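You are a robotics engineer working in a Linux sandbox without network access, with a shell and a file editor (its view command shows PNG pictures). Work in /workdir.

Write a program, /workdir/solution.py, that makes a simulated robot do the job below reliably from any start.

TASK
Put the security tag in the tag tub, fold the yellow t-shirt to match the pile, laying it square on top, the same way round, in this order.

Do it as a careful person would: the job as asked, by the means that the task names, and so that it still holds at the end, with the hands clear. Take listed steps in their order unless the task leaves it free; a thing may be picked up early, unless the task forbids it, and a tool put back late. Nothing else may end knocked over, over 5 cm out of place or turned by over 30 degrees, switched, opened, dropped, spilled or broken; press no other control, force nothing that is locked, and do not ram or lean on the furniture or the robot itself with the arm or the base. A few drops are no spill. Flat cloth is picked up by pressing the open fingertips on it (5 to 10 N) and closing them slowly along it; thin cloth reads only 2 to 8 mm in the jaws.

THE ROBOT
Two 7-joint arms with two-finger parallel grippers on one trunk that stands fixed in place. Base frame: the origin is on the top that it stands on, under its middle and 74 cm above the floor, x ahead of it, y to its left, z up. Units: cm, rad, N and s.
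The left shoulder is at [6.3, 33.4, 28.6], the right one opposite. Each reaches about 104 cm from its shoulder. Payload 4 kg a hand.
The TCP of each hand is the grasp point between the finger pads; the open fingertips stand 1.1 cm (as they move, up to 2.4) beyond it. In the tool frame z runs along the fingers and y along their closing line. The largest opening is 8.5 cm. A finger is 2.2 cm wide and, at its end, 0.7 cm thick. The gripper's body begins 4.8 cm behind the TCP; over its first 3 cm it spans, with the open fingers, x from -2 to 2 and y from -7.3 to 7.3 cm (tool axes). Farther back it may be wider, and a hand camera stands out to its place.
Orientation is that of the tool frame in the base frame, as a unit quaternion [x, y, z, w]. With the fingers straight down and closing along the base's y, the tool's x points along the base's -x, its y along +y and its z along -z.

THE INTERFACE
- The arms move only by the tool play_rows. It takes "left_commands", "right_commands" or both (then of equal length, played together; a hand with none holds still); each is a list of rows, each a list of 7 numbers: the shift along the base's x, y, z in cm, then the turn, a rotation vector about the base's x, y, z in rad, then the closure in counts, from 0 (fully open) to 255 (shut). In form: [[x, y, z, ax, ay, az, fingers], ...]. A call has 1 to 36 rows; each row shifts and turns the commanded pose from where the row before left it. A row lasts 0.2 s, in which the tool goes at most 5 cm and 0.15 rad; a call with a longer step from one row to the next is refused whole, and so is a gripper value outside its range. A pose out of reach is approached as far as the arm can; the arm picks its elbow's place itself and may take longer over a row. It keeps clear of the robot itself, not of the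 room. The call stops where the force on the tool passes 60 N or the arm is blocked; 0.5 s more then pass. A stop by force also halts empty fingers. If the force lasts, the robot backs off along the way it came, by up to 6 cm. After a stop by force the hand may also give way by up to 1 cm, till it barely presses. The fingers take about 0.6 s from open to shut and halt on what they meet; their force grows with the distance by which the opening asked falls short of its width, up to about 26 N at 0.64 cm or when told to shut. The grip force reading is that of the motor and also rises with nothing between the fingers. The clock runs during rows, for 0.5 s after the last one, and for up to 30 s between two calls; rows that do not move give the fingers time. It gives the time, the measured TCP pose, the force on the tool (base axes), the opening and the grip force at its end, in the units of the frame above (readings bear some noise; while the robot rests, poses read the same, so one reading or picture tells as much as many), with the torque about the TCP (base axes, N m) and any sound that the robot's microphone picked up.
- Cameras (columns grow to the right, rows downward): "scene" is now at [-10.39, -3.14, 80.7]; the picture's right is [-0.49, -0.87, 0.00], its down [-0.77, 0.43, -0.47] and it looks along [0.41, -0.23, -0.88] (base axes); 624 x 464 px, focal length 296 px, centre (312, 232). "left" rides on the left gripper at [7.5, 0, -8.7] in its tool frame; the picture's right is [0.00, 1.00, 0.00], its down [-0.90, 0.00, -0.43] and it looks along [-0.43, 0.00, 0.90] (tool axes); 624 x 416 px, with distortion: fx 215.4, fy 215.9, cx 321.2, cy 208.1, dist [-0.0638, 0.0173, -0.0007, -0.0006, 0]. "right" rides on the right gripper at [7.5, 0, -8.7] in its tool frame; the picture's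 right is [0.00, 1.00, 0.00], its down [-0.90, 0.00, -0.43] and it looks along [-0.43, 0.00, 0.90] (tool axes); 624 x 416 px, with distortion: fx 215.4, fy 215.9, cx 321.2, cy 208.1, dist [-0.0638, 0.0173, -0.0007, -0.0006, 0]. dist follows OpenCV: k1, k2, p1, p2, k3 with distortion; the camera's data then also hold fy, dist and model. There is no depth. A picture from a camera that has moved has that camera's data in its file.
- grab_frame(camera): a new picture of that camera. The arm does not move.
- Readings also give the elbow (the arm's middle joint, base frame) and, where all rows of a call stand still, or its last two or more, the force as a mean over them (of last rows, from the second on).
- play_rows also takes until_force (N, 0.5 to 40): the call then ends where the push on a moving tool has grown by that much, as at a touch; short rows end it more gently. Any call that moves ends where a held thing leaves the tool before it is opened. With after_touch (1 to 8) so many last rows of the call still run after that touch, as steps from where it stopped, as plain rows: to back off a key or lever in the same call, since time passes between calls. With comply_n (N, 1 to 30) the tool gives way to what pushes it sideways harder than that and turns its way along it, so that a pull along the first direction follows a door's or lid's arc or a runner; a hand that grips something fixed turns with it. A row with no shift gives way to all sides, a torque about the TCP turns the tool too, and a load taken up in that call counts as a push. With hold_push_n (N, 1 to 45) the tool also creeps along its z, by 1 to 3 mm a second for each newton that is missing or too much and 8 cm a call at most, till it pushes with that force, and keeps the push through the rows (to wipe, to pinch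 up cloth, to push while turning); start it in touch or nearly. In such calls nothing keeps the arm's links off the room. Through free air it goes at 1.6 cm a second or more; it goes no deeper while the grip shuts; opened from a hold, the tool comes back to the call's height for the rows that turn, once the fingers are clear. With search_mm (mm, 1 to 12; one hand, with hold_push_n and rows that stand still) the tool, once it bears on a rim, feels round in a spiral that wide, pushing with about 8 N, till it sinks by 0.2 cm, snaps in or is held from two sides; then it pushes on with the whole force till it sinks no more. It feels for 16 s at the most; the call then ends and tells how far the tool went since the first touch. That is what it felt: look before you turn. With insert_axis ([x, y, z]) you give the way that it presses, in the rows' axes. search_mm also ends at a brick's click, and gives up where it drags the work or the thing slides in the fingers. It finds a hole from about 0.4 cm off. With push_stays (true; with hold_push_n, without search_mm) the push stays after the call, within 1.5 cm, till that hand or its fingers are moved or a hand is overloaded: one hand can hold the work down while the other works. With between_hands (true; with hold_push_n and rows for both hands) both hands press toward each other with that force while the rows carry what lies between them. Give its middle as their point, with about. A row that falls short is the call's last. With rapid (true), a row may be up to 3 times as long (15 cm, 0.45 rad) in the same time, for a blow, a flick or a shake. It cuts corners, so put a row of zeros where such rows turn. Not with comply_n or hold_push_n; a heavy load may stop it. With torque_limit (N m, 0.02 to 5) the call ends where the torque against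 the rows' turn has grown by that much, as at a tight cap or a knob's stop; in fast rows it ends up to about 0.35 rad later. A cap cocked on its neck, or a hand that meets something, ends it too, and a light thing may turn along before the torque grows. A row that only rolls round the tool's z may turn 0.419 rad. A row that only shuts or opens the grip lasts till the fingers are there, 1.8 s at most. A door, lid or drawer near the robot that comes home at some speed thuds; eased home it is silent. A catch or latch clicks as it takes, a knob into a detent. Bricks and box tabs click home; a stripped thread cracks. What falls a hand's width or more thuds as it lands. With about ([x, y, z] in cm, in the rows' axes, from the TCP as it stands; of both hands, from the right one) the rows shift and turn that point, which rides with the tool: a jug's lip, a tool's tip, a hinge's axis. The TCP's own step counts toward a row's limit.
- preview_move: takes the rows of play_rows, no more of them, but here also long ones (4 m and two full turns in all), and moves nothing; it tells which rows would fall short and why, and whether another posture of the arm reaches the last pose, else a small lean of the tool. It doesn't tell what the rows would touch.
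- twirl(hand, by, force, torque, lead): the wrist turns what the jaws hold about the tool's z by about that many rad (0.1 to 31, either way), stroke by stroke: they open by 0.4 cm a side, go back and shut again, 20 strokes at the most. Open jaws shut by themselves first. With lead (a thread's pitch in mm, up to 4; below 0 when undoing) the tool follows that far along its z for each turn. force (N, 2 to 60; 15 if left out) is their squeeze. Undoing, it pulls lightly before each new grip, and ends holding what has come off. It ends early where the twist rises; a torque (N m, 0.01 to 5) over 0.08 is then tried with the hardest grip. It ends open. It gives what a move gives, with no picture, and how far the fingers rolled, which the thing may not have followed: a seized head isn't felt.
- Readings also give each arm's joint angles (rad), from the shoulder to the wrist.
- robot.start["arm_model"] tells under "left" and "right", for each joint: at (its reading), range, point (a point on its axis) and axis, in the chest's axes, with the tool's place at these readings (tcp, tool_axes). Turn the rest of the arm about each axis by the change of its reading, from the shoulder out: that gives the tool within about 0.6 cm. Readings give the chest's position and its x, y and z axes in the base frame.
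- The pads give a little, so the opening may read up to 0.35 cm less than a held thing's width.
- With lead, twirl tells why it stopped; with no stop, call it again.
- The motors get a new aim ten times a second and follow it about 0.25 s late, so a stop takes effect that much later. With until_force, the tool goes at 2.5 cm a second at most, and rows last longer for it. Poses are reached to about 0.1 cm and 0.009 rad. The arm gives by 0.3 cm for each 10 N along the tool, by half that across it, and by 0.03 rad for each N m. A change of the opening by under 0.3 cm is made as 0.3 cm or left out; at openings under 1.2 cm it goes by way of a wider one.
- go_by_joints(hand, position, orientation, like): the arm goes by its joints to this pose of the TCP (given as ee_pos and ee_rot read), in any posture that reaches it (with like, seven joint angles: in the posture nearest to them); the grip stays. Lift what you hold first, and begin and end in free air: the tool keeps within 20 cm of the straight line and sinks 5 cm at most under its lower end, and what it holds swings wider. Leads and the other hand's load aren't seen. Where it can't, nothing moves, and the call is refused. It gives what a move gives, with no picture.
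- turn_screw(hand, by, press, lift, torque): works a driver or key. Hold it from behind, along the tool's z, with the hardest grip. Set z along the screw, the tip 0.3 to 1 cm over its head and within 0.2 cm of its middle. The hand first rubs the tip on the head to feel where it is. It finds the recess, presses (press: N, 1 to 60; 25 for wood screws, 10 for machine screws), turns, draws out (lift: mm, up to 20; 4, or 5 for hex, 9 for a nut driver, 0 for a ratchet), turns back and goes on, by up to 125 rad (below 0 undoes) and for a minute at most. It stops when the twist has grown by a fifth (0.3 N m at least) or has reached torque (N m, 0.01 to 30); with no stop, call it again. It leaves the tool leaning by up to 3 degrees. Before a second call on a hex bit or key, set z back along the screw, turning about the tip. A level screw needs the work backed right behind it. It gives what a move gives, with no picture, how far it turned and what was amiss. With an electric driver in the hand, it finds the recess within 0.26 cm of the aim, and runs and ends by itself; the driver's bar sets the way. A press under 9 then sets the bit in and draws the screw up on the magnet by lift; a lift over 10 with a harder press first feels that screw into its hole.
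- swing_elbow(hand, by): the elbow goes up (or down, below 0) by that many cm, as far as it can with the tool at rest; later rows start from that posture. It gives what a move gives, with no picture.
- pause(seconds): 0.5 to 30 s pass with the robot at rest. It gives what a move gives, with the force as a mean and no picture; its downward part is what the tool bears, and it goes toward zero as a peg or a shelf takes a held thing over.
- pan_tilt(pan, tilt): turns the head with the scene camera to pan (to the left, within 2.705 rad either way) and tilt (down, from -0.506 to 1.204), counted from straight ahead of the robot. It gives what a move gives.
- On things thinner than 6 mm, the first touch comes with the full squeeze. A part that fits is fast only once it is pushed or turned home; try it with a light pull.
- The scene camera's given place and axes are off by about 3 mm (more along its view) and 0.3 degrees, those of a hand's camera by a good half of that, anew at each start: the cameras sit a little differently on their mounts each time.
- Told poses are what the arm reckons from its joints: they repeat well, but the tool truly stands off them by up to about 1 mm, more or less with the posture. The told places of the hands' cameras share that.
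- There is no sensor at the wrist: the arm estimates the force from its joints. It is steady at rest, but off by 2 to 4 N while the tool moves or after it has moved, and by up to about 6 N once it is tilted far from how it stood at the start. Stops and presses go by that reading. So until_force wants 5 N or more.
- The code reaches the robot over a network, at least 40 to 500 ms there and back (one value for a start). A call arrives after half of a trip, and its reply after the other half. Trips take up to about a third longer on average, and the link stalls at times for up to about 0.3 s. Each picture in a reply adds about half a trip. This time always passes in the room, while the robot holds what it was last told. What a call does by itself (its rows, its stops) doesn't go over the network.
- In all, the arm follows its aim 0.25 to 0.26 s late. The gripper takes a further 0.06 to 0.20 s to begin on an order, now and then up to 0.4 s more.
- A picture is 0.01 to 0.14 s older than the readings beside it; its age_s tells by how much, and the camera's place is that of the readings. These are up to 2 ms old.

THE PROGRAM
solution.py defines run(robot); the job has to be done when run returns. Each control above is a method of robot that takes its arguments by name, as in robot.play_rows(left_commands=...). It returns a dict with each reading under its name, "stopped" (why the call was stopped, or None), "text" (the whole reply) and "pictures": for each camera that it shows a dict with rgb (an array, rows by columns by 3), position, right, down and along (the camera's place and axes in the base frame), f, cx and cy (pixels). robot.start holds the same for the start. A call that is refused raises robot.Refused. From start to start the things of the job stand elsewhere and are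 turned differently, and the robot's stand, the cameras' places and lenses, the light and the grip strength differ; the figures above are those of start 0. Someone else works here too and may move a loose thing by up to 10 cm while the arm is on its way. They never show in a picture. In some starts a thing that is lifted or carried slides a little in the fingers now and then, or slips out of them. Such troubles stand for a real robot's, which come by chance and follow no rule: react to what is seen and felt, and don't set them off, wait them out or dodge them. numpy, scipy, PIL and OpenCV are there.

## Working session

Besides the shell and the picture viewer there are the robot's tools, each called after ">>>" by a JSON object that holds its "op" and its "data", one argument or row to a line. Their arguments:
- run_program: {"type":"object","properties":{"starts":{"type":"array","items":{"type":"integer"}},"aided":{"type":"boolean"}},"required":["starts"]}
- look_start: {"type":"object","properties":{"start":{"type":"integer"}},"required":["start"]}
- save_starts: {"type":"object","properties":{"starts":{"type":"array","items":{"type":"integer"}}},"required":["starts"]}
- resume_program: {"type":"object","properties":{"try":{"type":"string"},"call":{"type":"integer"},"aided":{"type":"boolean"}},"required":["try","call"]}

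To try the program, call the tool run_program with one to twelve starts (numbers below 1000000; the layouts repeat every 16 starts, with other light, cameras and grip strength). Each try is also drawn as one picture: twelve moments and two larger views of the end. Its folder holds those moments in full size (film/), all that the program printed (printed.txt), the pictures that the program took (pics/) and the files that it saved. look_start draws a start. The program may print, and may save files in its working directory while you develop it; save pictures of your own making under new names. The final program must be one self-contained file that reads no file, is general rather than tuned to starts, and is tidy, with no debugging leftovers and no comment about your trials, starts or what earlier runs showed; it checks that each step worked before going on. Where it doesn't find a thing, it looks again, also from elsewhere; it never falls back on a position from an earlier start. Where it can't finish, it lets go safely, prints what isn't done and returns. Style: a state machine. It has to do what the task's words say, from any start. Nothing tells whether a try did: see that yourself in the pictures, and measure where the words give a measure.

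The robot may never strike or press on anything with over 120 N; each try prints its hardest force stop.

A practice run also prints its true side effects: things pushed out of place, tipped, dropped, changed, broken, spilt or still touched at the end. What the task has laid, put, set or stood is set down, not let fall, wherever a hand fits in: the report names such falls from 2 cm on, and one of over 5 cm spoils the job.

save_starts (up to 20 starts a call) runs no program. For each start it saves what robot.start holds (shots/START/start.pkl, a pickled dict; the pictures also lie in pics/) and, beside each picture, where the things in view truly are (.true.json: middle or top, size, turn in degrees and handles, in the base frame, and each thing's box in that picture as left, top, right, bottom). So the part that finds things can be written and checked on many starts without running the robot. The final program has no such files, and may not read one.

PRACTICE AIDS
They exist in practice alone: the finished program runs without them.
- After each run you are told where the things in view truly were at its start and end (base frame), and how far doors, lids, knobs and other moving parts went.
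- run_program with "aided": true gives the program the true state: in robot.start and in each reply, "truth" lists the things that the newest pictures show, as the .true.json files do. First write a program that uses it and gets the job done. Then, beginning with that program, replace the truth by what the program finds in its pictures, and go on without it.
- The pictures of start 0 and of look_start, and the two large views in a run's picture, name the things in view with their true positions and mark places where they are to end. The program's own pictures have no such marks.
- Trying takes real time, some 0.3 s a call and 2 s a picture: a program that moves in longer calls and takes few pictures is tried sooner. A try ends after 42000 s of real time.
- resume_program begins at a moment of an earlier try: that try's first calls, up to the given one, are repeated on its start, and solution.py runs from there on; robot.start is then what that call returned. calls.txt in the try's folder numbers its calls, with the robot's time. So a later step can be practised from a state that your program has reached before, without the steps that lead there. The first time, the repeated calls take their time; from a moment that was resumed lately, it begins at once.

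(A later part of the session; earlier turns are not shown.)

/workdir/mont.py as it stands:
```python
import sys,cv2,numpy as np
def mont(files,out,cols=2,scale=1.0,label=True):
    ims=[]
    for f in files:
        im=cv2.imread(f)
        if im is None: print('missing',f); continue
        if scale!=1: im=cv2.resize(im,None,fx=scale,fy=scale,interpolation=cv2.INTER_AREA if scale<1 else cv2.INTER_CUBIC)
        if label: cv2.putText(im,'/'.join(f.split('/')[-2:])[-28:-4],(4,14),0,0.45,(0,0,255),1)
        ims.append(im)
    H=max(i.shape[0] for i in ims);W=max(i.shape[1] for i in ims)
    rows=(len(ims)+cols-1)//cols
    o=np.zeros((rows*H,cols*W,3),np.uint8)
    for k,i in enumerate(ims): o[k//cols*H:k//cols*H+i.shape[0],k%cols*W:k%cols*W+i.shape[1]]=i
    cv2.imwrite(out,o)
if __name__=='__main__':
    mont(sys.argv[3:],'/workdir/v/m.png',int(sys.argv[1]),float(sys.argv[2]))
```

>>> {"op": "run_program", "data": {
  "starts": [13,45,61,77,109,125,14,46,62,78,94,126],
  "aided": true
}}

```text
start 13: the program ran to its end; ended at 64 s after 17 calls; force stops 0; side effects: security tag was dropped, not set down; security tag was let fall 13 cm into its place; picture: runs/010_start13/film.png
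truly, at the start (base frame, cm): security tag middle [31.8, -20.4, 1.1], turned -60.0 degrees; tag tub top [10.1, -19.1, 0.4], turned 90.0 degrees; yellow t-shirt middle [19.6, 8.5, 2.8], its own corners (two of the hem, then the upper outer ends) [[12.6, 11.9, 0.2], [22.3, 11.9, 0.1], [15.9, 0.6, 0.1], [15.9, 5.2, 3.6]], the middle of its top edge [17.2, 4.8, 2.9], 22% lying open
truly, at the end (base frame, cm): security tag middle [11.9, -17.4, 1.5], turned -87.0 degrees; tag tub top [10.1, -19.1, 0.4], turned 90.0 degrees; yellow t-shirt middle [22.9, 14.6, 0.8], its own corners (two of the hem, then the upper outer ends) [[41.5, 1.9, -3.2], [38.2, 32.7, 0.7], [17.1, 29.5, 1.5], [17.6, -2.7, 3.1]], the middle of its top edge [24.4, 10.3, 0.6], 61% lying open; tag tub middle [10.1, -19.1, 2.5], turned 90.0 degrees; folded yellow t-shirt middle [6.2, 59.0, 5.2], turned 59.0 degrees; folded yellow t-shirt middle [6.4, 59.4, 3.1], turned 60.0 degrees; folded yellow t-shirt middle [5.7, 59.2, 1.0], turned 58.0 degrees

start 45: the program ran to its end; ended at 61 s after 17 calls; force stops 0; side effects: security tag was dropped, not set down; security tag was let fall 13 cm into its place; picture: runs/010_start45/film.png
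truly, at the start (base frame, cm): security tag middle [31.8, -20.4, 1.1], turned -60.0 degrees; tag tub top [10.1, -19.1, 0.4], turned 90.0 degrees; yellow t-shirt middle [19.6, 8.5, 2.8], its own corners (two of the hem, then the upper outer ends) [[12.6, 11.9, 0.2], [22.3, 11.9, 0.1], [15.9, 0.6, 0.1], [15.9, 5.2, 3.6]], the middle of its top edge [17.2, 4.8, 2.9], 22% lying open
truly, at the end (base frame, cm): security tag middle [11.7, -17.5, 1.5], turned -74.0 degrees; tag tub top [10.1, -19.1, 0.4], turned 90.0 degrees; yellow t-shirt middle [23.1, 14.4, 0.8], its own corners (two of the hem, then the upper outer ends) [[41.6, 2.1, -3.4], [38.1, 32.6, 0.7], [17.1, 29.8, 1.5], [17.1, -3.5, 2.1]], the middle of its top edge [24.9, 10.3, 0.7], 61% lying open; tag tub middle [10.1, -19.1, 2.5], turned 90.0 degrees; folded yellow t-shirt middle [6.2, 59.0, 5.2], turned 59.0 degrees; folded yellow t-shirt middle [6.4, 59.4, 3.1], turned 60.0 degrees; folded yellow t-shirt middle [5.7, 59.2, 1.0], turned 58.0 degrees

start 61: the program ran to its end; ended at 60 s after 17 calls; force stops 0; side effects: security tag was dropped, not set down; security tag was let fall 13 cm into its place; picture: runs/010_start61/film.png
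truly, at the start (base frame, cm): security tag middle [31.8, -20.4, 1.1], turned -60.0 degrees; tag tub top [10.1, -19.1, 0.4], turned 90.0 degrees; yellow t-shirt middle [19.6, 8.5, 2.8], its own corners (two of the hem, then the upper outer ends) [[12.6, 11.9, 0.2], [22.3, 11.9, 0.1], [15.9, 0.6, 0.1], [15.9, 5.2, 3.6]], the middle of its top edge [17.2, 4.8, 2.9], 22% lying open
truly, at the end (base frame, cm): security tag middle [12.6, -17.8, 1.5], turned -71.0 degrees; tag tub top [10.1, -19.1, 0.4], turned 90.0 degrees; yellow t-shirt middle [23.0, 14.2, 0.8], its own corners (two of the hem, then the upper outer ends) [[41.8, 1.8, -3.0], [38.4, 32.2, 0.9], [17.3, 29.5, 1.3], [17.5, -2.9, 2.9]], the middle of its top edge [24.4, 10.1, 0.7], 61% lying open; tag tub middle [10.1, -19.1, 2.5], turned 90.0 degrees; folded yellow t-shirt middle [6.2, 59.0, 5.2], turned 59.0 degrees; folded yellow t-shirt middle [6.4, 59.4, 3.1], turned 60.0 degrees; folded yellow t-shirt middle [5.7, 59.2, 1.0], turned 58.0 degrees

start 77: the program ran to its end; ended at 59 s after 17 calls; force stops 0; side effects: security tag was dropped, not set down; security tag was let fall 13 cm into its place; picture: runs/010_start77/film.png
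truly, at the start (base frame, cm): security tag middle [31.8, -20.4, 1.1], turned -60.0 degrees; tag tub top [10.1, -19.1, 0.4], turned 90.0 degrees; yellow t-shirt middle [19.6, 8.5, 2.8], its own corners (two of the hem, then the upper outer ends) [[12.6, 11.9, 0.2], [22.3, 11.9, 0.1], [15.9, 0.6, 0.1], [15.9, 5.2, 3.6]], the middle of its top edge [17.2, 4.8, 2.9], 22% lying open
truly, at the end (base frame, cm): security tag middle [11.8, -17.6, 1.5], turned -80.0 degrees; tag tub top [10.1, -19.1, 0.4], turned 90.0 degrees; yellow t-shirt middle [22.8, 14.6, 0.8], its own corners (two of the hem, then the upper outer ends) [[41.7, 1.2, -2.1], [38.0, 32.1, 0.9], [16.5, 28.2, 3.8], [17.1, -3.1, 2.8]], the middle of its top edge [26.1, 11.1, 0.8], 60% lying open; tag tub middle [10.1, -19.1, 2.5], turned 90.0 degrees; folded yellow t-shirt middle [6.2, 59.0, 5.2], turned 59.0 degrees; folded yellow t-shirt middle [6.4, 59.4, 3.1], turned 60.0 degrees; folded yellow t-shirt middle [5.7, 59.2, 1.0], turned 58.0 degrees

start 109: the program ran to its end; ended at 71 s after 17 calls; force stops 0; side effects: security tag was dropped, not set down; security tag was let fall 13 cm into its place; picture: runs/010_start109/film.png
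truly, at the start (base frame, cm): security tag middle [31.8, -20.4, 1.1], turned -60.0 degrees; tag tub top [10.1, -19.1, 0.4], turned 90.0 degrees; yellow t-shirt middle [19.6, 8.5, 2.8], its own corners (two of the hem, then the upper outer ends) [[12.6, 12.0, 0.2], [22.3, 11.9, 0.1], [15.9, 0.6, 0.1], [15.9, 5.2, 3.6]], the middle of its top edge [17.2, 4.8, 2.9], 22% lying open; tag tub middle [10.1, -19.1, 2.5], turned 90.0 degrees
truly, at the end (base frame, cm): security tag middle [12.2, -18.8, 1.5], turned -113.0 degrees; tag tub top [10.1, -19.1, 0.4], turned 90.0 degrees; yellow t-shirt middle [23.5, 13.9, 0.8], its own corners (two of the hem, then the upper outer ends) [[41.3, -0.5, -2.0], [39.6, 30.7, 1.0], [17.6, 31.0, 0.4], [17.5, -2.4, 4.1]], the middle of its top edge [26.7, 10.9, 0.6], 61% lying open; tag tub middle [10.1, -19.1, 2.5], turned 90.0 degrees; folded yellow t-shirt middle [6.1, 59.0, 5.2], turned 59.0 degrees; folded yellow t-shirt middle [6.4, 59.4, 3.1], turned 60.0 degrees; folded yellow t-shirt middle [5.7, 59.2, 1.0], turned 58.0 degrees

start 125: the program ran to its end; ended at 67 s after 17 calls; force stops 0; side effects: security tag was dropped, not set down; security tag was let fall 13 cm into its place; picture: runs/010_start125/film.png
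truly, at the start (base frame, cm): security tag middle [31.8, -20.4, 1.1], turned -60.0 degrees; tag tub top [10.1, -19.1, 0.4], turned 90.0 degrees; yellow t-shirt middle [19.6, 8.5, 2.8], its own corners (two of the hem, then the upper outer ends) [[12.6, 11.9, 0.2], [22.3, 11.9, 0.1], [15.9, 0.6, 0.1], [15.9, 5.2, 3.6]], the middle of its top edge [17.2, 4.8, 2.9], 22% lying open
truly, at the end (base frame, cm): security tag middle [11.4, -19.2, 1.5], turned -95.0 degrees; tag tub top [10.1, -19.1, 0.4], turned 90.0 degrees; yellow t-shirt middle [23.8, 14.3, 0.8], its own corners (two of the hem, then the upper outer ends) [[42.1, 1.9, -3.7], [39.2, 32.1, 1.0], [17.5, 29.3, 1.6], [16.6, -3.4, 1.5]], the middle of its top edge [25.5, 10.4, 0.7], 60% lying open; tag tub middle [10.1, -19.1, 2.5], turned 90.0 degrees; folded yellow t-shirt middle [6.2, 59.0, 5.2], turned 59.0 degrees; folded yellow t-shirt middle [6.4, 59.4, 3.1], turned 60.0 degrees; folded yellow t-shirt middle [5.7, 59.2, 1.0], turned 58.0 degrees

start 14: the program ran to its end; ended at 194 s after 59 calls; force stops 0; side effects: none; picture: runs/010_start14/film.png
truly, at the start (base frame, cm): security tag middle [12.3, 15.7, 1.1], turned 179.0 degrees; tag tub top [24.9, 24.1, 0.4], turned -90.0 degrees; yellow t-shirt middle [19.3, -6.1, 2.8], its own corners (two of the hem, then the upper outer ends) [[24.4, -12.0, 0.2], [15.6, -8.1, 0.1], [25.8, -0.3, 0.1], [24.1, -4.5, 3.6]], the middle of its top edge [23.1, -3.7, 2.9], 22% lying open; tag tub middle [24.9, 24.1, 2.5], turned -90.0 degrees
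truly, at the end (base frame, cm): security tag middle [24.9, 24.0, 1.5], turned -90.0 degrees; tag tub top [24.9, 24.1, 0.4], turned -90.0 degrees; yellow t-shirt middle [29.7, -44.2, 7.9], its own corners (two of the hem, then the upper outer ends) [[30.4, -45.7, 7.5], [27.2, -41.9, 6.3], [42.8, -37.4, 9.3], [42.2, -47.8, 1.9]], the middle of its top edge [41.3, -40.1, 7.7], 33% lying open; folded yellow t-shirt middle [28.7, -44.5, 5.2], turned -78.0 degrees; folded yellow t-shirt middle [29.3, -44.6, 3.1], turned -77.0 degrees; folded yellow t-shirt middle [29.8, -43.9, 1.0], turned -80.0 degrees; tag tub middle [24.9, 24.1, 2.5], turned -90.0 degrees

start 46: the program ran to its end; ended at 208 s after 68 calls; force stops 0; side effects: none; picture: runs/010_start46/film.png
truly, at the start (base frame, cm): security tag middle [12.3, 15.7, 1.1], turned 179.0 degrees; tag tub top [24.9, 24.1, 0.4], turned -90.0 degrees; yellow t-shirt middle [19.3, -6.1, 2.8], its own corners (two of the hem, then the upper outer ends) [[24.4, -12.0, 0.2], [15.6, -8.1, 0.1], [25.8, -0.3, 0.1], [24.1, -4.5, 3.6]], the middle of its top edge [23.1, -3.6, 2.9], 22% lying open; tag tub middle [24.9, 24.1, 2.5], turned -90.0 degrees
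truly, at the end (base frame, cm): security tag middle [25.1, 24.2, 1.5], turned -90.0 degrees; tag tub top [24.9, 24.1, 0.4], turned -90.0 degrees; yellow t-shirt middle [29.8, -43.8, 6.9], its own corners (two of the hem, then the upper outer ends) [[32.9, -47.2, 6.4], [28.3, -39.9, 6.4], [37.7, -31.1, 0.4], [40.9, -53.3, 0.4]], the middle of its top edge [40.4, -41.4, 4.1], 36% lying open; folded yellow t-shirt middle [28.7, -44.5, 5.2], turned -78.0 degrees; folded yellow t-shirt middle [29.4, -44.6, 3.1], turned -77.0 degrees; folded yellow t-shirt middle [29.8, -43.8, 1.0], turned -80.0 degrees; tag tub middle [24.9, 24.1, 2.5], turned -90.0 degrees

start 62: the program ran to its end; ended at 223 s after 67 calls; force stops 0; side effects: none; picture: runs/010_start62/film.png
truly, at the start (base frame, cm): security tag middle [12.3, 15.7, 1.1], turned 179.0 degrees; tag tub top [24.9, 24.1, 0.4], turned -90.0 degrees; yellow t-shirt middle [19.3, -6.1, 2.8], its own corners (two of the hem, then the upper outer ends) [[24.4, -12.0, 0.2], [15.6, -8.1, 0.1], [25.8, -0.3, 0.1], [24.1, -4.5, 3.6]], the middle of its top edge [23.1, -3.6, 2.9], 22% lying open; tag tub middle [24.9, 24.1, 2.5], turned -90.0 degrees
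truly, at the end (base frame, cm): security tag middle [24.8, 24.0, 1.5], turned -90.0 degrees; tag tub top [24.9, 24.1, 0.4], turned -90.0 degrees; yellow t-shirt middle [28.8, -43.6, 7.9], its own corners (two of the hem, then the upper outer ends) [[36.7, -43.6, 6.4], [31.8, -35.9, 6.4], [31.6, -37.2, 7.6], [40.8, -52.1, 1.6]], the middle of its top edge [36.1, -42.2, 7.6], 29% lying open; folded yellow t-shirt middle [28.7, -44.5, 5.2], turned -78.0 degrees; folded yellow t-shirt middle [29.4, -44.6, 3.1], turned -77.0 degrees; folded yellow t-shirt middle [29.8, -43.8, 1.0], turned -80.0 degrees; tag tub middle [24.9, 24.1, 2.5], turned -90.0 degrees

start 78: the program ran to its end; ended at 188 s after 56 calls; force stops 0; side effects: none; picture: runs/010_start78/film.png
truly, at the start (base frame, cm): security tag middle [12.3, 15.7, 1.1], turned 179.0 degrees; tag tub top [24.9, 24.1, 0.4], turned -90.0 degrees; yellow t-shirt middle [19.3, -6.1, 2.8], its own corners (two of the hem, then the upper outer ends) [[24.4, -12.0, 0.2], [15.6, -8.1, 0.1], [25.8, -0.3, 0.1], [24.1, -4.5, 3.6]], the middle of its top edge [23.1, -3.6, 2.9], 22% lying open; tag tub middle [24.9, 24.1, 2.5], turned -90.0 degrees
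truly, at the end (base frame, cm): security tag middle [24.8, 24.3, 1.5], turned -90.0 degrees; tag tub top [24.9, 24.1, 0.4], turned -90.0 degrees; yellow t-shirt middle [29.9, -43.5, 7.9], its own corners (two of the hem, then the upper outer ends) [[15.4, -46.5, 7.6], [35.5, -34.9, 6.6], [42.1, -38.9, 6.1], [42.8, -46.0, 6.4]], the middle of its top edge [41.7, -44.2, 6.1], 30% lying open; folded yellow t-shirt middle [28.7, -44.5, 5.2], turned -78.0 degrees; folded yellow t-shirt middle [29.4, -44.6, 3.1], turned -77.0 degrees; folded yellow t-shirt middle [29.8, -43.8, 1.0], turned -80.0 degrees; tag tub middle [24.9, 24.1, 2.5], turned -90.0 degrees

start 94: the program ran to its end; ended at 100 s after 30 calls; force stops 0; side effects: none; picture: runs/010_start94/film.png
truly, at the start (base frame, cm): security tag middle [12.3, 15.7, 1.1], turned 179.0 degrees; tag tub top [24.9, 24.1, 0.4], turned -90.0 degrees; yellow t-shirt middle [19.3, -6.1, 2.8], its own corners (two of the hem, then the upper outer ends) [[24.4, -12.0, 0.2], [15.6, -8.1, 0.1], [25.8, -0.3, 0.1], [24.1, -4.5, 3.6]], the middle of its top edge [23.1, -3.6, 2.9], 22% lying open; tag tub middle [24.9, 24.1, 2.5], turned -90.0 degrees; folded yellow t-shirt middle [28.7, -44.5, 5.2], turned -78.0 degrees
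truly, at the end (base frame, cm): security tag middle [24.9, 24.3, 1.5], turned -90.0 degrees; tag tub top [24.9, 24.1, 0.4], turned -90.0 degrees; yellow t-shirt middle [36.1, -3.5, 0.8], its own corners (two of the hem, then the upper outer ends) [[57.3, -14.8, 0.2], [56.4, 1.0, 1.9], [26.9, 12.4, 0.1], [28.8, -19.4, 0.1]], the middle of its top edge [19.5, -0.8, 0.5], 74% lying open; folded yellow t-shirt middle [28.7, -44.5, 5.2], turned -78.0 degrees; folded yellow t-shirt middle [29.4, -44.6, 3.1], turned -77.0 degrees; folded yellow t-shirt middle [29.8, -43.8, 1.0], turned -80.0 degrees; tag tub middle [24.9, 24.1, 2.5], turned -90.0 degrees

start 126: the program ran to its end; ended at 91 s after 25 calls; force stops 0; side effects: none; picture: runs/010_start126/film.png
truly, at the start (base frame, cm): security tag middle [12.3, 15.7, 1.1], turned 179.0 degrees; tag tub top [24.9, 24.1, 0.4], turned -90.0 degrees; yellow t-shirt middle [19.3, -6.1, 2.8], its own corners (two of the hem, then the upper outer ends) [[24.4, -12.0, 0.2], [15.6, -8.1, 0.1], [25.8, -0.3, 0.1], [24.1, -4.5, 3.6]], the middle of its top edge [23.1, -3.7, 2.9], 22% lying open; tag tub middle [24.9, 24.1, 2.5], turned -90.0 degrees
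truly, at the end (base frame, cm): security tag middle [25.1, 23.7, 1.5], turned -90.0 degrees; tag tub top [24.9, 24.1, 0.4], turned -90.0 degrees; yellow t-shirt middle [32.6, -6.2, 0.7], its own corners (two of the hem, then the upper outer ends) [[54.6, -21.2, 0.2], [54.2, 7.4, 0.4], [24.5, 9.8, 0.1], [24.2, -21.5, 0.1]], the middle of its top edge [18.3, -5.1, 0.2], 83% lying open; folded yellow t-shirt middle [28.7, -44.5, 5.2], turned -78.0 degrees; folded yellow t-shirt middle [29.3, -44.6, 3.1], turned -77.0 degrees; folded yellow t-shirt middle [29.8, -43.9, 1.0], turned -80.0 degrees; tag tub middle [24.9, 24.1, 2.5], turned -90.0 degrees
```

```bash
cd /workdir; cut -c1-230 runs/010_start46/log.txt; cut -c1-230 runs/010_start13/log.txt | head -40
```

```text
     hem [[24.4, -12.0, 0.2], [15.6, -8.1, 0.1]] slv [[25.8, -0.3, 0.1], [24.1, -4.5, 3.6]] neck [23.1, -3.6, 2.9] top 7.9 open 0.22
variant False 1
#1 t=5.4 rows=24 real=13 l [35.95, 45.9, 29.95] [180.0, 0.0, -0.0] F[0.4, 1.0, 0.7] w8.53
#2 t=13.4 rows=32 real=19 r [12.41, 15.78, 2.79] [179.0, 0.0, -0.0] F[-0.6, -1.7, 1.1] w2.19
#3 t=19.6 rows=26 real=22 r [24.96, 24.11, 22.12] [270.0, 0.0, 0.0] F[-0.9, 0.3, -0.7] w4.51
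#5 t=25.2 rows=15 real=13 l [26.55, 2.0, 19.89] [240.0, -0.0, -0.0] F[2.7, 3.4, 1.0] w8.53 r [36.07, -41.85, 26.12] [230.0, 0.0, -0.0] F[-2.4, -0.1, -1.2] w4.51
#6 t=27.4 rows=4 real=48 l [26.54, 1.98, 3.27] [240.0, 0.0, -0.0] F[1.3, 2.0, 2.5] w5.0
#7 t=30.6 rows=7 real=142 l [26.51, 1.86, 2.63] [240.0, 0.0, -0.0] F[1.0, 1.9, 8.4] w0.32
     hem [[24.5, -12.0, 0.2], [15.6, -8.1, 0.1]] slv [[25.1, -0.5, 0.1], [24.5, -4.8, 3.8]] neck [23.5, -4.0, 3.0] top 7.9 open 0.21
#8 t=36.4 rows=26 real=277 l [28.95, -23.97, 51.94] [90.0, 11.0, -28.0] F[1.2, 2.8, -1.4] w0.27
     hem [[28.0, -28.3, 7.4], [27.0, -29.1, 24.8]] slv [[29.1, -23.2, 47.9], [36.7, -20.2, 8.0]] neck [24.3, -23.5, 27.9] top 52.4 open 0.11
azimuth 42.95459151111277
#9 t=39.7 rows=14 real=142 l [28.89, 5.99, 24.88] [90.0, 11.0, -28.0] F[1.9, 0.7, -1.4] w0.27
     hem [[24.4, -20.0, 0.3], [25.6, -5.6, 3.9]] slv [[29.2, 6.7, 20.8], [36.0, -16.2, 0.1]] neck [29.7, 9.0, 0.3] top 25.4 open 0.27
#10 pic scene a0
inward 64.45888175870454
#11 t=43.0 rows=9 real=157 r [36.65, -15.07, 3.44] [244.0, 0.0, 0.0] F[-2.7, 0.7, -0.7] w5.13
     hem [[24.4, -20.0, 0.3], [25.6, -5.6, 3.9]] slv [[29.2, 6.7, 20.9], [36.0, -16.2, 0.1]] neck [29.7, 8.9, 0.5] top 25.4 open 0.27
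#12 t=50.6 rows=7 real=417 r [36.69, -15.07, 2.6] [244.0, 0.0, 0.0] F[-1.2, 0.2, 3.3] w0.35
     hem [[24.1, -20.0, 0.3], [25.8, -5.7, 3.8]] slv [[29.2, 6.6, 20.8], [36.3, -15.8, 0.1]] neck [28.6, 7.4, 0.3] top 25.4 open 0.25
#13 t=54.4 rows=16 real=297 l [45.93, 12.96, 35.92] [90.0, 11.0, -28.0] F[2.4, 0.7, 1.6] w0.27 r [45.96, -27.04, 42.89] [270.0, 0.0, -0.0] F[-0.8, -0.2, -0.4] w0.35
     hem [[43.8, -22.0, 11.0], [47.3, 7.5, 9.3]] slv [[46.4, 13.2, 31.7], [45.9, -28.0, 40.4]] neck [48.0, -7.0, 26.3] top 41.8 open 0.15
#14 pic scene a1
     hem [[43.5, -22.1, 11.0], [47.6, 7.6, 9.3]] slv [[46.4, 13.2, 31.7], [45.9, -28.0, 40.4]] neck [48.1, -7.0, 26.3] top 41.8 open 0.15
#15 t=59.1 rows=20 real=185 l [15.9, 6.98, 3.9] [90.0, -2.0, -6.0] F[1.1, 2.6, 1.9] w0.27 r [15.91, -21.0, 3.88] [270.0, -15.0, -14.0] F[-2.1, 0.2, -0.3] w0.35
     hem [[36.0, -21.0, 0.2], [36.3, 10.7, 1.0]] slv [[15.4, 9.6, 1.3], [15.3, -22.5, 1.8]] neck [22.4, -6.0, 0.7] top 4.8 open 0.49
#16 t=68.0 rows=15 real=184 l [33.93, 41.98, 23.91] [90.0, -0.0, -0.0] F[0.8, 1.4, 1.5] w3.24 r [33.99, -30.01, 23.94] [270.0, 0.0, -0.0] F[-2.7, -0.2, -1.2] w3.27
     hem [[36.0, -21.1, 0.2], [36.7, 10.7, 0.9]] slv [[15.8, 10.7, 1.3], [16.2, -24.4, 0.1]] neck [22.6, -6.0, 0.7] top 5.7 open 0.51
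#17 pic scene a2
hem [36.7 10.7] [ 36.  -21.1] 31.807703469442746
#18 t=70.9 rows=10 real=12 l [35.65, 9.01, 3.25] [89.0, -0.0, 0.0] F[0.9, 0.9, -0.2] w5.08 r [35.15, -19.56, 3.17] [269.0, -0.0, -0.0] F[-2.2, -0.6, 0.7] w5.0
     hem [[36.0, -21.1, 0.2], [36.7, 10.8, 0.8]] slv [[15.8, 10.7, 1.3], [16.2, -24.4, 0.1]] neck [22.6, -6.0, 0.7] top 5.7 open 0.51
#19 t=78.6 rows=7 real=180 l [35.71, 8.95, 2.63] [89.0, -0.0, -0.0] F[-0.5, 4.0, 9.2] w0.57 r [35.16, -19.48, 2.58] [269.0, -0.0, 0.0] F[-2.4, 0.9, 9.1] w0.35
     hem [[35.2, -21.0, 0.4], [35.8, 10.3, 0.9]] slv [[17.1, 11.2, 1.2], [16.7, -25.4, 0.1]] neck [24.2, -6.2, 0.7] top 5.7 open 0.49
#20 t=82.6 rows=17 real=77 l [18.93, 5.85, 45.94] [90.0, -0.0, 0.0] F[0.5, 2.4, -0.4] w0.32 r [19.01, -19.97, 45.86] [270.0, -0.0, -0.0] F[-0.9, -0.5, -0.8] w0.35
     hem [[19.1, -21.4, 43.7], [19.0, 7.2, 44.3]] slv [[20.9, 9.9, 12.0], [21.9, -21.7, 10.1]] neck [19.2, -5.5, 2.9] top 45.3 open 0.17
#21 pic scene a3
     hem [[19.1, -21.4, 43.7], [19.0, 7.2, 44.3]] slv [[20.9, 10.2, 12.0], [21.7, -21.9, 10.1]] neck [19.7, -5.5, 2.9] top 45.3 open 0.16
#22 t=87.8 rows=19 real=149 l [51.95, 5.86, 2.88] [90.0, -0.0, 0.0] F[0.1, 0.2, 0.3] w0.32 r [51.91, -19.83, 2.87] [270.0, -0.0, -0.0] F[-1.3, 0.0, -1.7] w0.35
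     hem [[52.0, -21.3, 0.7], [52.0, 7.2, 1.2]] slv [[24.6, 10.8, 0.1], [24.9, -23.2, 0.1]] neck [18.2, -4.4, 0.2] top 3.6 open 0.79
#23 t=92.0 rows=7 real=49 l [55.72, 5.8, 10.47] [90.0, -0.0, 0.0] F[2.0, 1.3, 0.6] w2.65 r [55.82, -19.91, 10.38] [270.0, -0.0, -0.0] F[-0.7, -2.2, -0.9] w2.59
     hem [[53.5, -21.2, 0.2], [54.5, 7.3, 0.2]] slv [[24.6, 10.8, 0.1], [24.9, -23.2, 0.1]] neck [18.2, -4.4, 0.2] top 3.6 open 0.82
#24 t=95.7 rows=12 real=7 l [35.94, 41.94, 23.92] [180.0, -0.0, 0.0] F[0.6, 0.6, -0.6] w2.65 r [35.98, -38.04, 23.89] [180.0, -0.0, 0.0] F[-0.2, 0.2, -2.2] w2.59
#25 pic scene a5
sleeves 34.00132350365203 neck 35.85360035858043
#26 t=98.8 rows=8 real=5 r [28.01, -7.03, 29.96] [180.0, -0.0, 0.0] F[-1.3, -0.1, -0.1] w2.59
#27 pic right a5h
#28 t=101.9 rows=8 real=5 r [35.97, -37.92, 23.85] [180.0, -0.0, 0.0] F[-1.7, -0.2, -1.6] w2.59
#29 t=104.8 rows=10 real=11 l [26.38, 12.54, 3.18] [179.0, -0.0, 0.0] F[0.9, 2.4, 0.6] w5.05 r [25.91, -24.97, 3.35] [179.0, -10.0, 0.0] F[-2.1, 0.7, -0.3] w5.0
     hem [[53.5, -21.2, 0.2], [54.5, 7.3, 0.2]] slv [[24.6, 10.9, 0.1], [24.9, -23.4, 0.1]] neck [18.1, -4.4, 0.2] top 3.2 open 0.82
#30 t=108.4 rows=7 real=69 l [26.51, 12.17, 2.72] [179.0, -0.0, -1.0] F[1.0, -1.5, 15.0] w0.51 r [26.05, -24.71, 2.84] [179.0, -10.0, 1.0] F[-0.8, 4.3, 15.4] w0.24
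     hem [[53.5, -21.5, 0.2], [54.3, 7.3, 0.3]] slv [[24.9, 12.1, 0.2], [24.8, -25.3, 0.1]] neck [15.0, -5.9, 0.2] top 3.1 open 0.85
#31 t=111.0 rows=10 real=68 l [25.97, -5.91, 3.33] [179.0, -0.0, 0.0] F[0.3, 2.4, 2.3] w0.51
     hem [[53.5, -21.7, 0.2], [51.5, 7.9, 1.5]] slv [[24.4, -5.9, 0.8], [24.8, -25.3, 0.1]] neck [14.6, -6.9, 0.2] top 3.7 open 0.68
#32 t=113.1 rows=7 real=57 l [25.86, -9.68, 10.99] [179.0, -0.0, -0.0] F[2.1, 2.1, 2.0] w2.65
     hem [[53.5, -21.7, 0.2], [51.6, 8.0, 1.3]] slv [[24.7, -7.0, 1.2], [24.7, -25.3, 0.1]] neck [14.6, -6.9, 0.2] top 3.7 open 0.69
#33 t=116.5 rows=13 real=75 l [35.98, 41.96, 23.88] [179.0, -0.0, -0.0] F[1.1, 2.2, 0.2] w2.65
#34 t=119.0 rows=10 real=56 r [26.02, -6.55, 3.32] [179.0, -10.0, 0.0] F[-2.5, -0.3, 3.6] w0.19
     hem [[50.1, -23.8, 0.2], [51.7, 8.0, 1.2]] slv [[24.8, -6.1, 0.6], [25.0, -9.1, 3.3]] neck [14.4, -6.4, 0.2] top 3.8 open 0.56
#35 t=122.0 rows=7 real=63 r [26.09, -2.82, 10.87] [179.0, -10.0, 1.0] F[-0.5, -0.7, -0.5] w2.65
     hem [[49.6, -23.8, 0.2], [52.2, 8.0, 1.2]] slv [[24.6, -4.7, 1.2], [24.6, -8.9, 3.9]] neck [14.2, -5.1, 0.2] top 4.4 open 0.57
#36 t=124.5 rows=9 real=7 r [35.96, -37.98, 23.83] [179.0, -0.0, 0.0] F[-1.7, 1.0, -1.6] w2.65
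#37 pic scene a6
#38 t=127.6 rows=11 real=15 l [48.35, 6.51, 3.19] [179.0, -0.0, -0.0] F[0.8, 0.8, -0.5] w5.0
     hem [[49.6, -23.8, 0.2], [52.2, 7.9, 1.4]] slv [[24.6, -4.7, 1.2], [24.6, -8.9, 3.9]] neck [14.2, -5.1, 0.2] top 4.4 open 0.57
#39 t=134.6 rows=7 real=154 l [48.45, 6.38, 2.63] [179.0, 0.0, -0.0] F[0.0, 0.0, 5.3] w0.32
     hem [[51.2, -22.4, 0.2], [51.7, 8.8, 2.5]] slv [[24.8, -4.7, 1.2], [24.7, -9.0, 3.9]] neck [14.2, -5.1, 0.2] top 4.4 open 0.57
#40 t=136.3 rows=5 real=38 l [48.2, -1.09, 3.31] [179.0, -0.0, 0.0] F[2.6, 2.6, 0.5] w0.27
     hem [[51.1, -22.4, 0.2], [50.8, 1.7, 3.4]] slv [[24.7, -4.7, 1.1], [24.7, -9.0, 3.9]] neck [14.2, -5.1, 0.2] top 4.4 open 0.54
#41 t=138.8 rows=7 real=51 l [48.09, -4.82, 10.89] [179.0, -0.0, 0.0] F[2.1, 0.2, -1.0] w2.59
     hem [[51.1, -22.4, 0.2], [52.0, -5.3, 1.6]] slv [[24.7, -4.7, 1.1], [24.7, -9.0, 3.9]] neck [14.2, -5.1, 0.2] top 4.4 open 0.54
#42 t=142.0 rows=12 real=10 l [36.06, 41.93, 23.87] [179.0, -0.0, 0.0] F[2.4, 1.8, 2.5] w2.59
#43 t=145.0 rows=8 real=23 r [47.73, -20.25, 3.2] [179.0, -0.0, -0.0] F[-0.8, 0.0, -0.5] w4.97
#44 t=148.0 rows=7 real=119 r [47.82, -20.1, 2.6] [179.0, 0.0, 0.0] F[-1.5, 1.1, 8.6] w0.32
     hem [[50.0, -22.2, 0.5], [52.7, -7.1, 1.6]] slv [[24.8, -4.7, 1.2], [24.4, -9.2, 3.8]] neck [14.2, -5.1, 0.2] top 4.4 open 0.53
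#45 t=150.4 rows=5 real=82 r [47.8, -12.61, 3.09] [179.0, -0.0, 0.0] F[-2.1, -0.3, 1.1] w0.32
     hem [[50.0, -14.7, 1.2], [52.8, -7.0, 1.7]] slv [[24.8, -4.7, 1.2], [24.6, -9.1, 3.8]] neck [14.2, -5.1, 0.2] top 4.7 open 0.49
#46 t=152.6 rows=7 real=39 r [47.88, -8.79, 10.79] [179.0, 0.0, 0.0] F[-1.6, 0.1, -2.1] w2.67
     hem [[51.3, -8.5, 1.7], [52.9, -7.0, 1.6]] slv [[24.8, -4.7, 1.2], [24.6, -9.1, 3.8]] neck [14.2, -5.1, 0.2] top 5.1 open 0.49
#47 t=155.5 rows=8 real=6 r [36.08, -37.99, 24.11] [179.0, -0.0, 0.0] F[-1.2, 1.3, -0.1] w2.67
#48 pic scene a7
#49 t=158.7 rows=8 real=8 r [28.1, -7.04, 30.03] [180.0, -0.0, 0.0] F[-2.0, 0.1, -1.3] w2.67
#50 pic right a7h
#51 t=161.6 rows=7 real=5 r [36.02, -33.91, 24.08] [180.0, -0.0, 0.0] F[-1.4, 0.5, 0.2] w2.67
#52 t=165.0 rows=14 real=10 l [53.25, -6.99, 3.19] [89.0, 0.0, -0.0] F[1.3, 1.6, 0.9] w5.0
     hem [[51.3, -8.5, 1.7], [52.1, -6.4, 2.2]] slv [[24.8, -4.7, 1.2], [24.6, -9.1, 3.8]] neck [14.2, -5.1, 0.2] top 5.1 open 0.49
#53 t=168.2 rows=7 real=71 l [53.29, -7.17, 2.77] [89.0, 0.0, -0.0] F[0.2, 2.5, 8.1] w0.41
     hem [[53.1, -8.9, 1.0], [53.2, -6.6, 1.6]] slv [[25.1, -4.7, 1.2], [24.9, -9.2, 3.8]] neck [14.5, -4.8, 0.2] top 4.8 open 0.48
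#54 t=171.7 rows=15 real=107 l [27.25, -6.57, 4.17] [89.0, 0.0, 0.0] F[2.1, 2.7, 2.3] w0.41
     hem [[26.2, -8.7, 1.7], [27.1, -6.0, 3.0]] slv [[24.9, -4.8, 1.1], [25.1, -9.2, 3.6]] neck [14.4, -4.9, 0.2] top 5.5 open 0.31
#55 t=174.3 rows=7 real=59 l [23.45, -6.42, 11.81] [89.0, 0.0, -0.0] F[1.2, 3.0, 0.3] w2.59
     hem [[24.7, -9.0, 2.2], [23.7, -5.5, 2.7]] slv [[23.4, -4.7, 1.2], [22.2, -9.5, 3.9]] neck [13.0, -4.5, 0.2] top 5.3 open 0.32
#56 t=178.0 rows=12 real=16 l [36.16, 41.95, 23.97] [180.0, 0.0, -0.0] F[2.1, 3.2, 0.1] w2.59 r [35.96, -37.95, 23.98] [180.0, -0.0, 0.0] F[-0.4, 1.4, -2.9] w2.67
     hem [[24.7, -9.0, 2.2], [23.7, -5.5, 2.7]] slv [[23.4, -4.7, 1.2], [22.2, -9.5, 4.0]] neck [13.0, -4.5, 0.2] top 5.3 open 0.32
#57 pic scene a8
#58 t=181.3 rows=8 real=6 r [22.04, -6.94, 28.02] [180.0, -0.0, 0.0] F[-2.2, -0.6, 0.3] w2.67
#59 pic right a8h
fold at 15.17597717716438 -0.24671378262830057 width 18.231187313701753 length 26.728394476432346
#60 t=186.0 rows=14 real=33 r [37.55, -6.65, 3.15] [89.0, 0.0, 0.0] F[-0.2, -0.1, 1.6] w6.08
     hem [[24.7, -9.0, 2.2], [23.7, -5.5, 2.7]] slv [[23.4, -4.7, 1.2], [22.2, -9.5, 3.9]] neck [13.0, -4.5, 0.2] top 5.3 open 0.32
#61 t=193.2 rows=7 real=167 r [37.66, -6.63, 2.77] [89.0, 0.0, 0.0] F[-1.7, 0.5, 6.7] w0.59
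     hem [[26.9, -9.0, 2.1], [26.0, -5.5, 2.7]] slv [[25.6, -4.7, 1.2], [24.4, -9.5, 3.9]] neck [15.0, -4.4, 0.2] top 5.3 open 0.31
#62 t=195.9 rows=10 real=59 r [24.77, -6.39, 35.12] [89.0, 0.0, -0.0] F[-1.3, 1.0, -0.7] w0.59
     hem [[19.1, -9.6, 15.9], [21.9, -6.2, 19.7]] slv [[21.9, -6.8, 18.4], [25.8, -15.3, 7.7]] neck [24.0, -8.2, 8.9] top 34.7 open 0.11
#63 pic scene a9
     hem [[19.0, -8.8, 15.9], [22.0, -6.0, 19.6]] slv [[22.0, -6.6, 18.3], [25.7, -14.8, 7.6]] neck [24.1, -8.2, 8.9] top 34.7 open 0.11
#64 t=199.7 rows=13 real=97 r [42.79, -41.36, 34.91] [102.0, 0.0, 0.0] F[-1.0, 1.1, -0.7] w0.59
     hem [[39.5, -45.5, 15.2], [36.0, -38.8, 16.3]] slv [[44.1, -35.9, 7.0], [47.8, -49.6, 7.7]] neck [40.8, -43.4, 8.7] top 34.5 open 0.13
#65 t=203.5 rows=15 real=139 r [18.44, -46.58, 9.28] [102.0, 16.0, 21.0] F[1.5, -0.7, 7.8] w0.51
     hem [[32.9, -47.2, 6.4], [28.3, -39.9, 6.4]] slv [[37.8, -31.1, 0.5], [40.9, -53.2, 0.5]] neck [40.5, -41.3, 4.1] top 10.2 open 0.35
#66 t=205.4 rows=7 real=43 r [14.52, -47.41, 16.79] [102.0, 15.0, 20.0] F[-2.0, -3.3, -0.9] w2.65
     hem [[32.9, -47.2, 6.4], [28.3, -39.9, 6.4]] slv [[37.7, -31.1, 0.4], [40.9, -53.3, 0.4]] neck [40.4, -41.4, 4.1] top 10.3 open 0.36
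#67 t=207.9 rows=5 real=9 r [28.55, -44.42, 30.07] [102.0, 0.0, 0.0] F[-0.5, 1.1, -1.0] w2.65
#68 pic right b0
     hem [[12.6, 11.9, 0.2], [22.3, 11.9, 0.1]] slv [[15.9, 0.6, 0.1], [15.9, 5.2, 3.6]] neck [17.2, 4.8, 2.9] top 7.9 open 0.22
variant True 0
#1 t=5.4 rows=24 real=13 r [36.13, -47.94, 30.05] [180.0, 0.0, -0.0] F[1.6, 0.9, -1.7] w8.53
#2 t=11.7 rows=24 real=18 l [31.86, -20.37, 2.7] [120.0, 0.0, 0.0] F[0.3, 0.8, 1.6] w2.19
#3 t=13.9 rows=19 real=8 l [11.72, -19.17, 16.07] [92.0, -0.0, -0.0] F[0.3, 1.0, -0.5] w2.19 ERR6.1
#5 t=20.2 rows=22 real=11 l [16.13, -1.77, 20.01] [257.0, -0.0, 0.0] F[-0.8, 0.6, 0.9] w4.48 r [36.05, -41.97, 26.01] [230.0, 0.0, -0.0] F[1.4, -1.6, 1.0] w8.53
#6 t=21.5 rows=4 real=9 l [16.23, -1.76, 3.28] [257.0, -0.0, 0.0] F[1.1, -0.4, 0.8] w4.97
#7 t=29.2 rows=7 real=298 l [16.22, -1.86, 2.52] [257.0, 0.0, -0.0] F[1.6, 1.2, 6.6] w0.19
     hem [[12.6, 12.0, 0.2], [22.3, 11.9, 0.1]] slv [[16.3, 1.1, 0.1], [15.7, 5.3, 3.8]] neck [16.9, 4.9, 3.0] top 7.9 open 0.21
#8 t=35.4 rows=28 real=259 l [29.05, -3.89, 52.0] [90.0, 1.0, -1.0] F[-0.2, 1.1, 0.9] w0.19
     hem [[31.3, 0.3, 8.3], [27.8, -0.1, 25.1]] slv [[29.8, -5.1, 48.2], [21.8, -9.4, 8.6]] neck [34.4, -5.9, 28.6] top 52.9 open 0.11
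azimuth -134.40319054877082
#9 t=38.9 rows=14 real=143 l [29.06, 26.11, 24.92] [90.0, 1.0, -1.0] F[-0.4, -1.5, 0.7] w0.19
     hem [[29.4, 4.7, 0.2], [30.2, 22.3, 0.4]] slv [[29.6, 24.7, 21.1], [19.7, 1.1, 0.3]] neck [33.4, 17.4, 2.9] top 25.9 open 0.25
#10 pic scene a0
     hem [[29.4, 4.7, 0.2], [30.2, 22.3, 0.4]] slv [[29.6, 24.6, 21.1], [19.7, 1.1, 0.3]] neck [33.4, 17.4, 2.9] top 25.9 open 0.25
inward 70.17193637748625
#11 t=42.6 rows=13 real=119 r [20.21, 2.37, 3.38] [250.0, 0.0, 0.0] F[1.3, 0.9, -1.3] w5.0
     hem [[29.4, 4.7, 0.2], [30.2, 22.3, 0.4]] slv [[29.7, 24.6, 21.1], [19.7, 1.1, 0.2]] neck [33.4, 17.4, 2.9] top 25.9 open 0.25
#12 t=46.5 rows=7 real=148 r [20.27, 2.46, 2.6] [250.0, 0.0, 0.0] F[0.5, 0.2, 5.0] w0.35
     hem [[29.4, 4.7, 0.2], [30.2, 22.3, 0.4]] slv [[29.6, 24.6, 21.1], [19.6, 1.1, 1.5]] neck [33.4, 17.4, 2.9] top 25.9 open 0.24
#13 t=50.3 rows=16 real=161 l [46.06, 33.09, 35.98] [90.0, 1.0, -2.0] F[-0.7, -0.2, 0.4] w0.19 r [46.11, -6.93, 42.07] [270.0, -0.0, -0.0] F[0.0, -1.0, -1.0] w0.35
     hem [[44.8, -1.4, 7.8], [45.6, 28.6, 8.6]] slv [[46.3, 31.1, 32.1], [46.0, -8.5, 40.9]] neck [50.6, 10.0, 27.4] top 41.5 open 0.21
#14 pic scene a1
     hem [[44.4, -1.3, 7.8], [45.8, 28.6, 8.6]] slv [[46.3, 31.2, 32.1], [46.0, -8.5, 40.9]] neck [50.5, 10.0, 27.4] top 41.5 open 0.21
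#15 t=55.0 rows=20 real=256 l [16.03, 27.06, 3.94] [90.0, -27.0, 7.0] F[0.8, 1.1, 1.4] w0.19 r [16.09, -0.97, 4.07] [270.0, -0.0, -0.0] F[0.9, -1.7, 0.4] w0.35
     hem [[41.5, 2.1, -3.2], [38.1, 32.9, 0.8]] slv [[16.1, 27.6, 1.6], [16.0, -2.5, 2.9]] neck [24.4, 10.4, 0.6] top 4.7 open 0.6
#16 t=63.8 rows=14 real=355 l [34.08, 42.14, 24.05] [90.0, -0.0, -0.0] F[0.4, -0.4, 0.6] w3.27 r [34.14, -29.89, 24.09] [270.0, -0.0, 0.0] F[-0.4, 0.7, -0.4] w3.24
     hem [[41.5, 1.9, -3.2], [38.2, 32.7, 0.7]] slv [[17.1, 29.5, 1.5], [17.6, -2.7, 3.1]] neck [24.4, 10.3, 0.6] top 5.3 open 0.61
#17 pic scene a2
hem [38.2 32.7] [41.5  1.9] 30.976281248723193
```

```bash
cd /workdir; R=runs/010_start46; python3 mont.py 3 0.8 $R/a0.png $R/a1.png $R/a2.png $R/a3.png $R/a5.png $R/a5h.png $R/a6.png $R/a7.png $R/a7h.png $R/a8h.png $R/a9.png $R/b0.png
```

```text
(no output)
```

View /workdir/v/m.png

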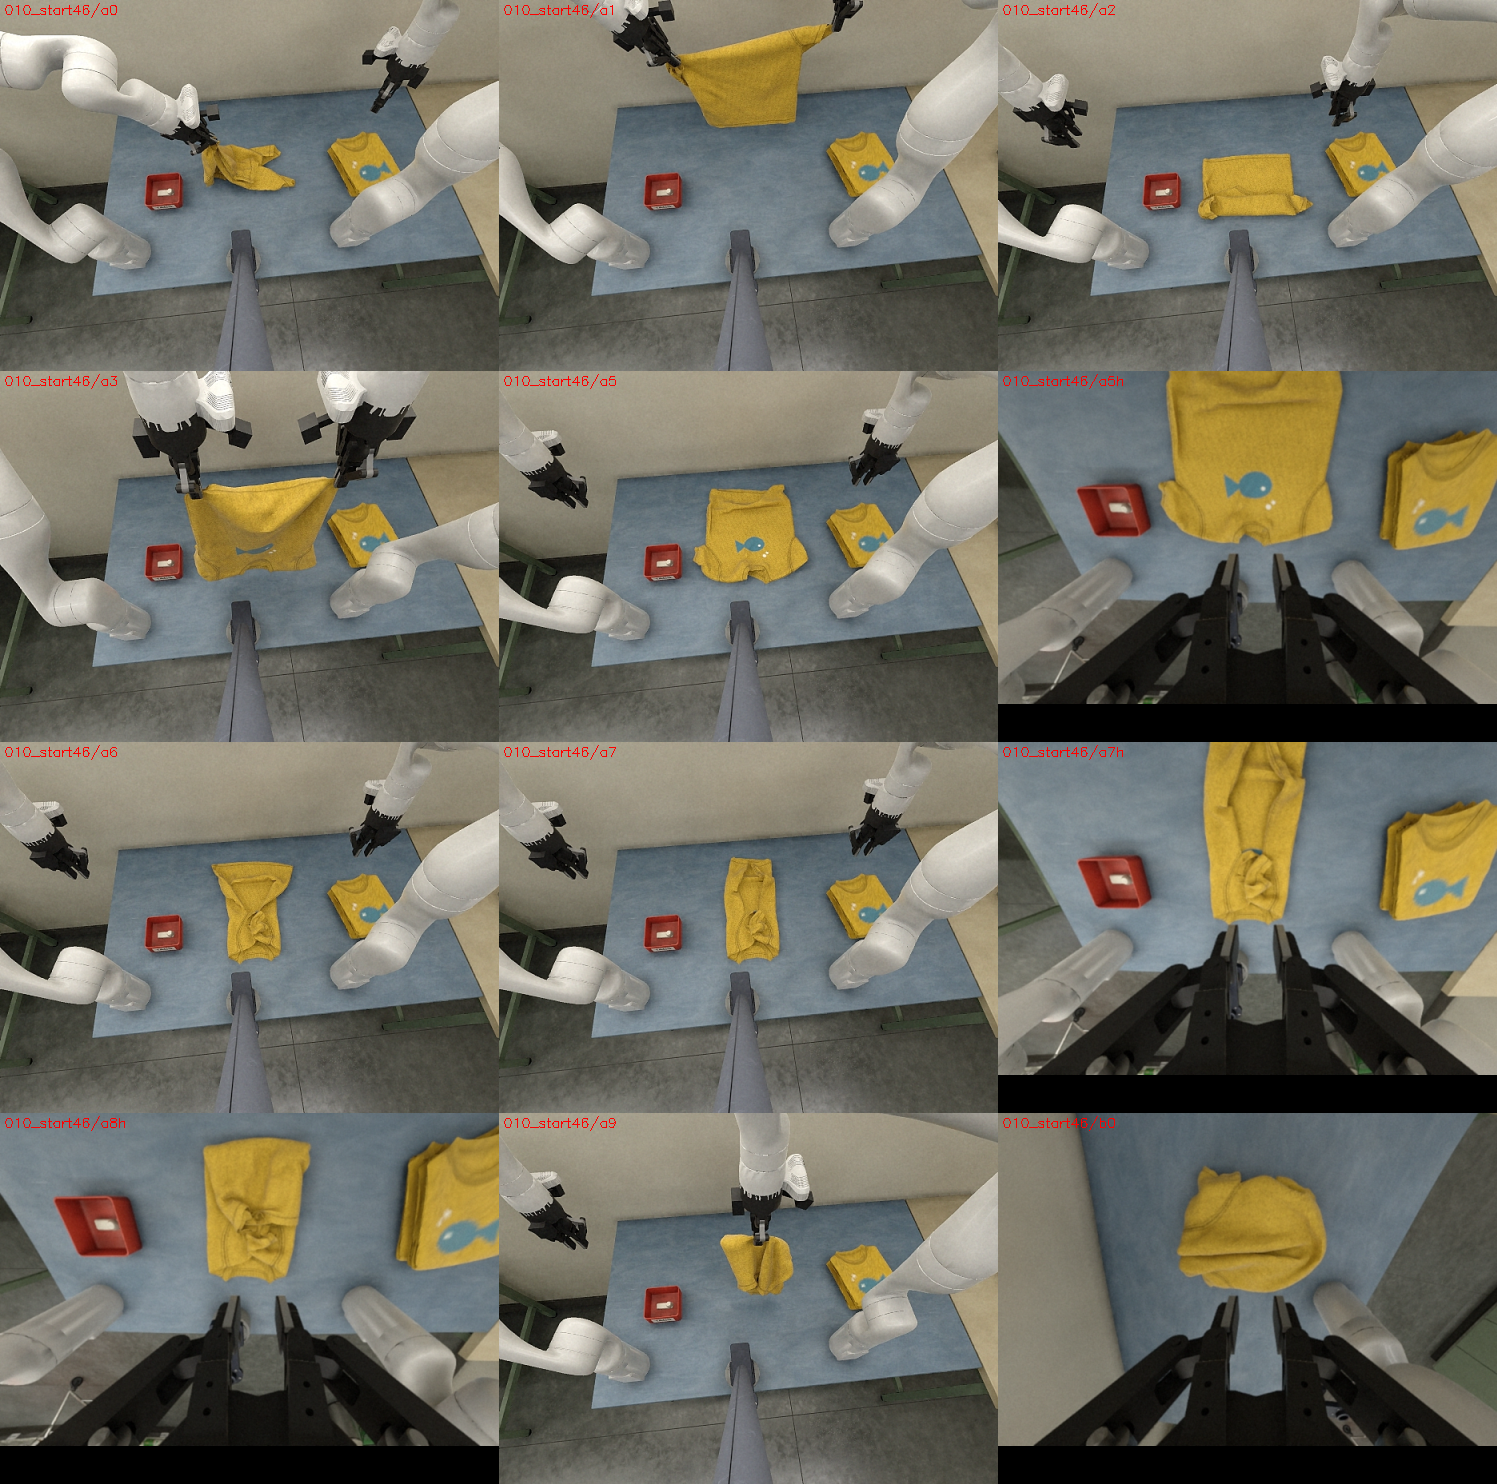

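```bash
cd /workdir; f=""; for s in 14 62 78; do for n in a5 a7h a8h a9 b0; do f="$f runs/010_start$s/$n.png"; done; done; python3 mont.py 5 0.62 $f runs/010_start94/a5.png runs/010_start126/a5.png runs/010_start13/a0.png runs/010_start13/a1.png runs/010_start13/a2.png
```

```text
(no output)
```

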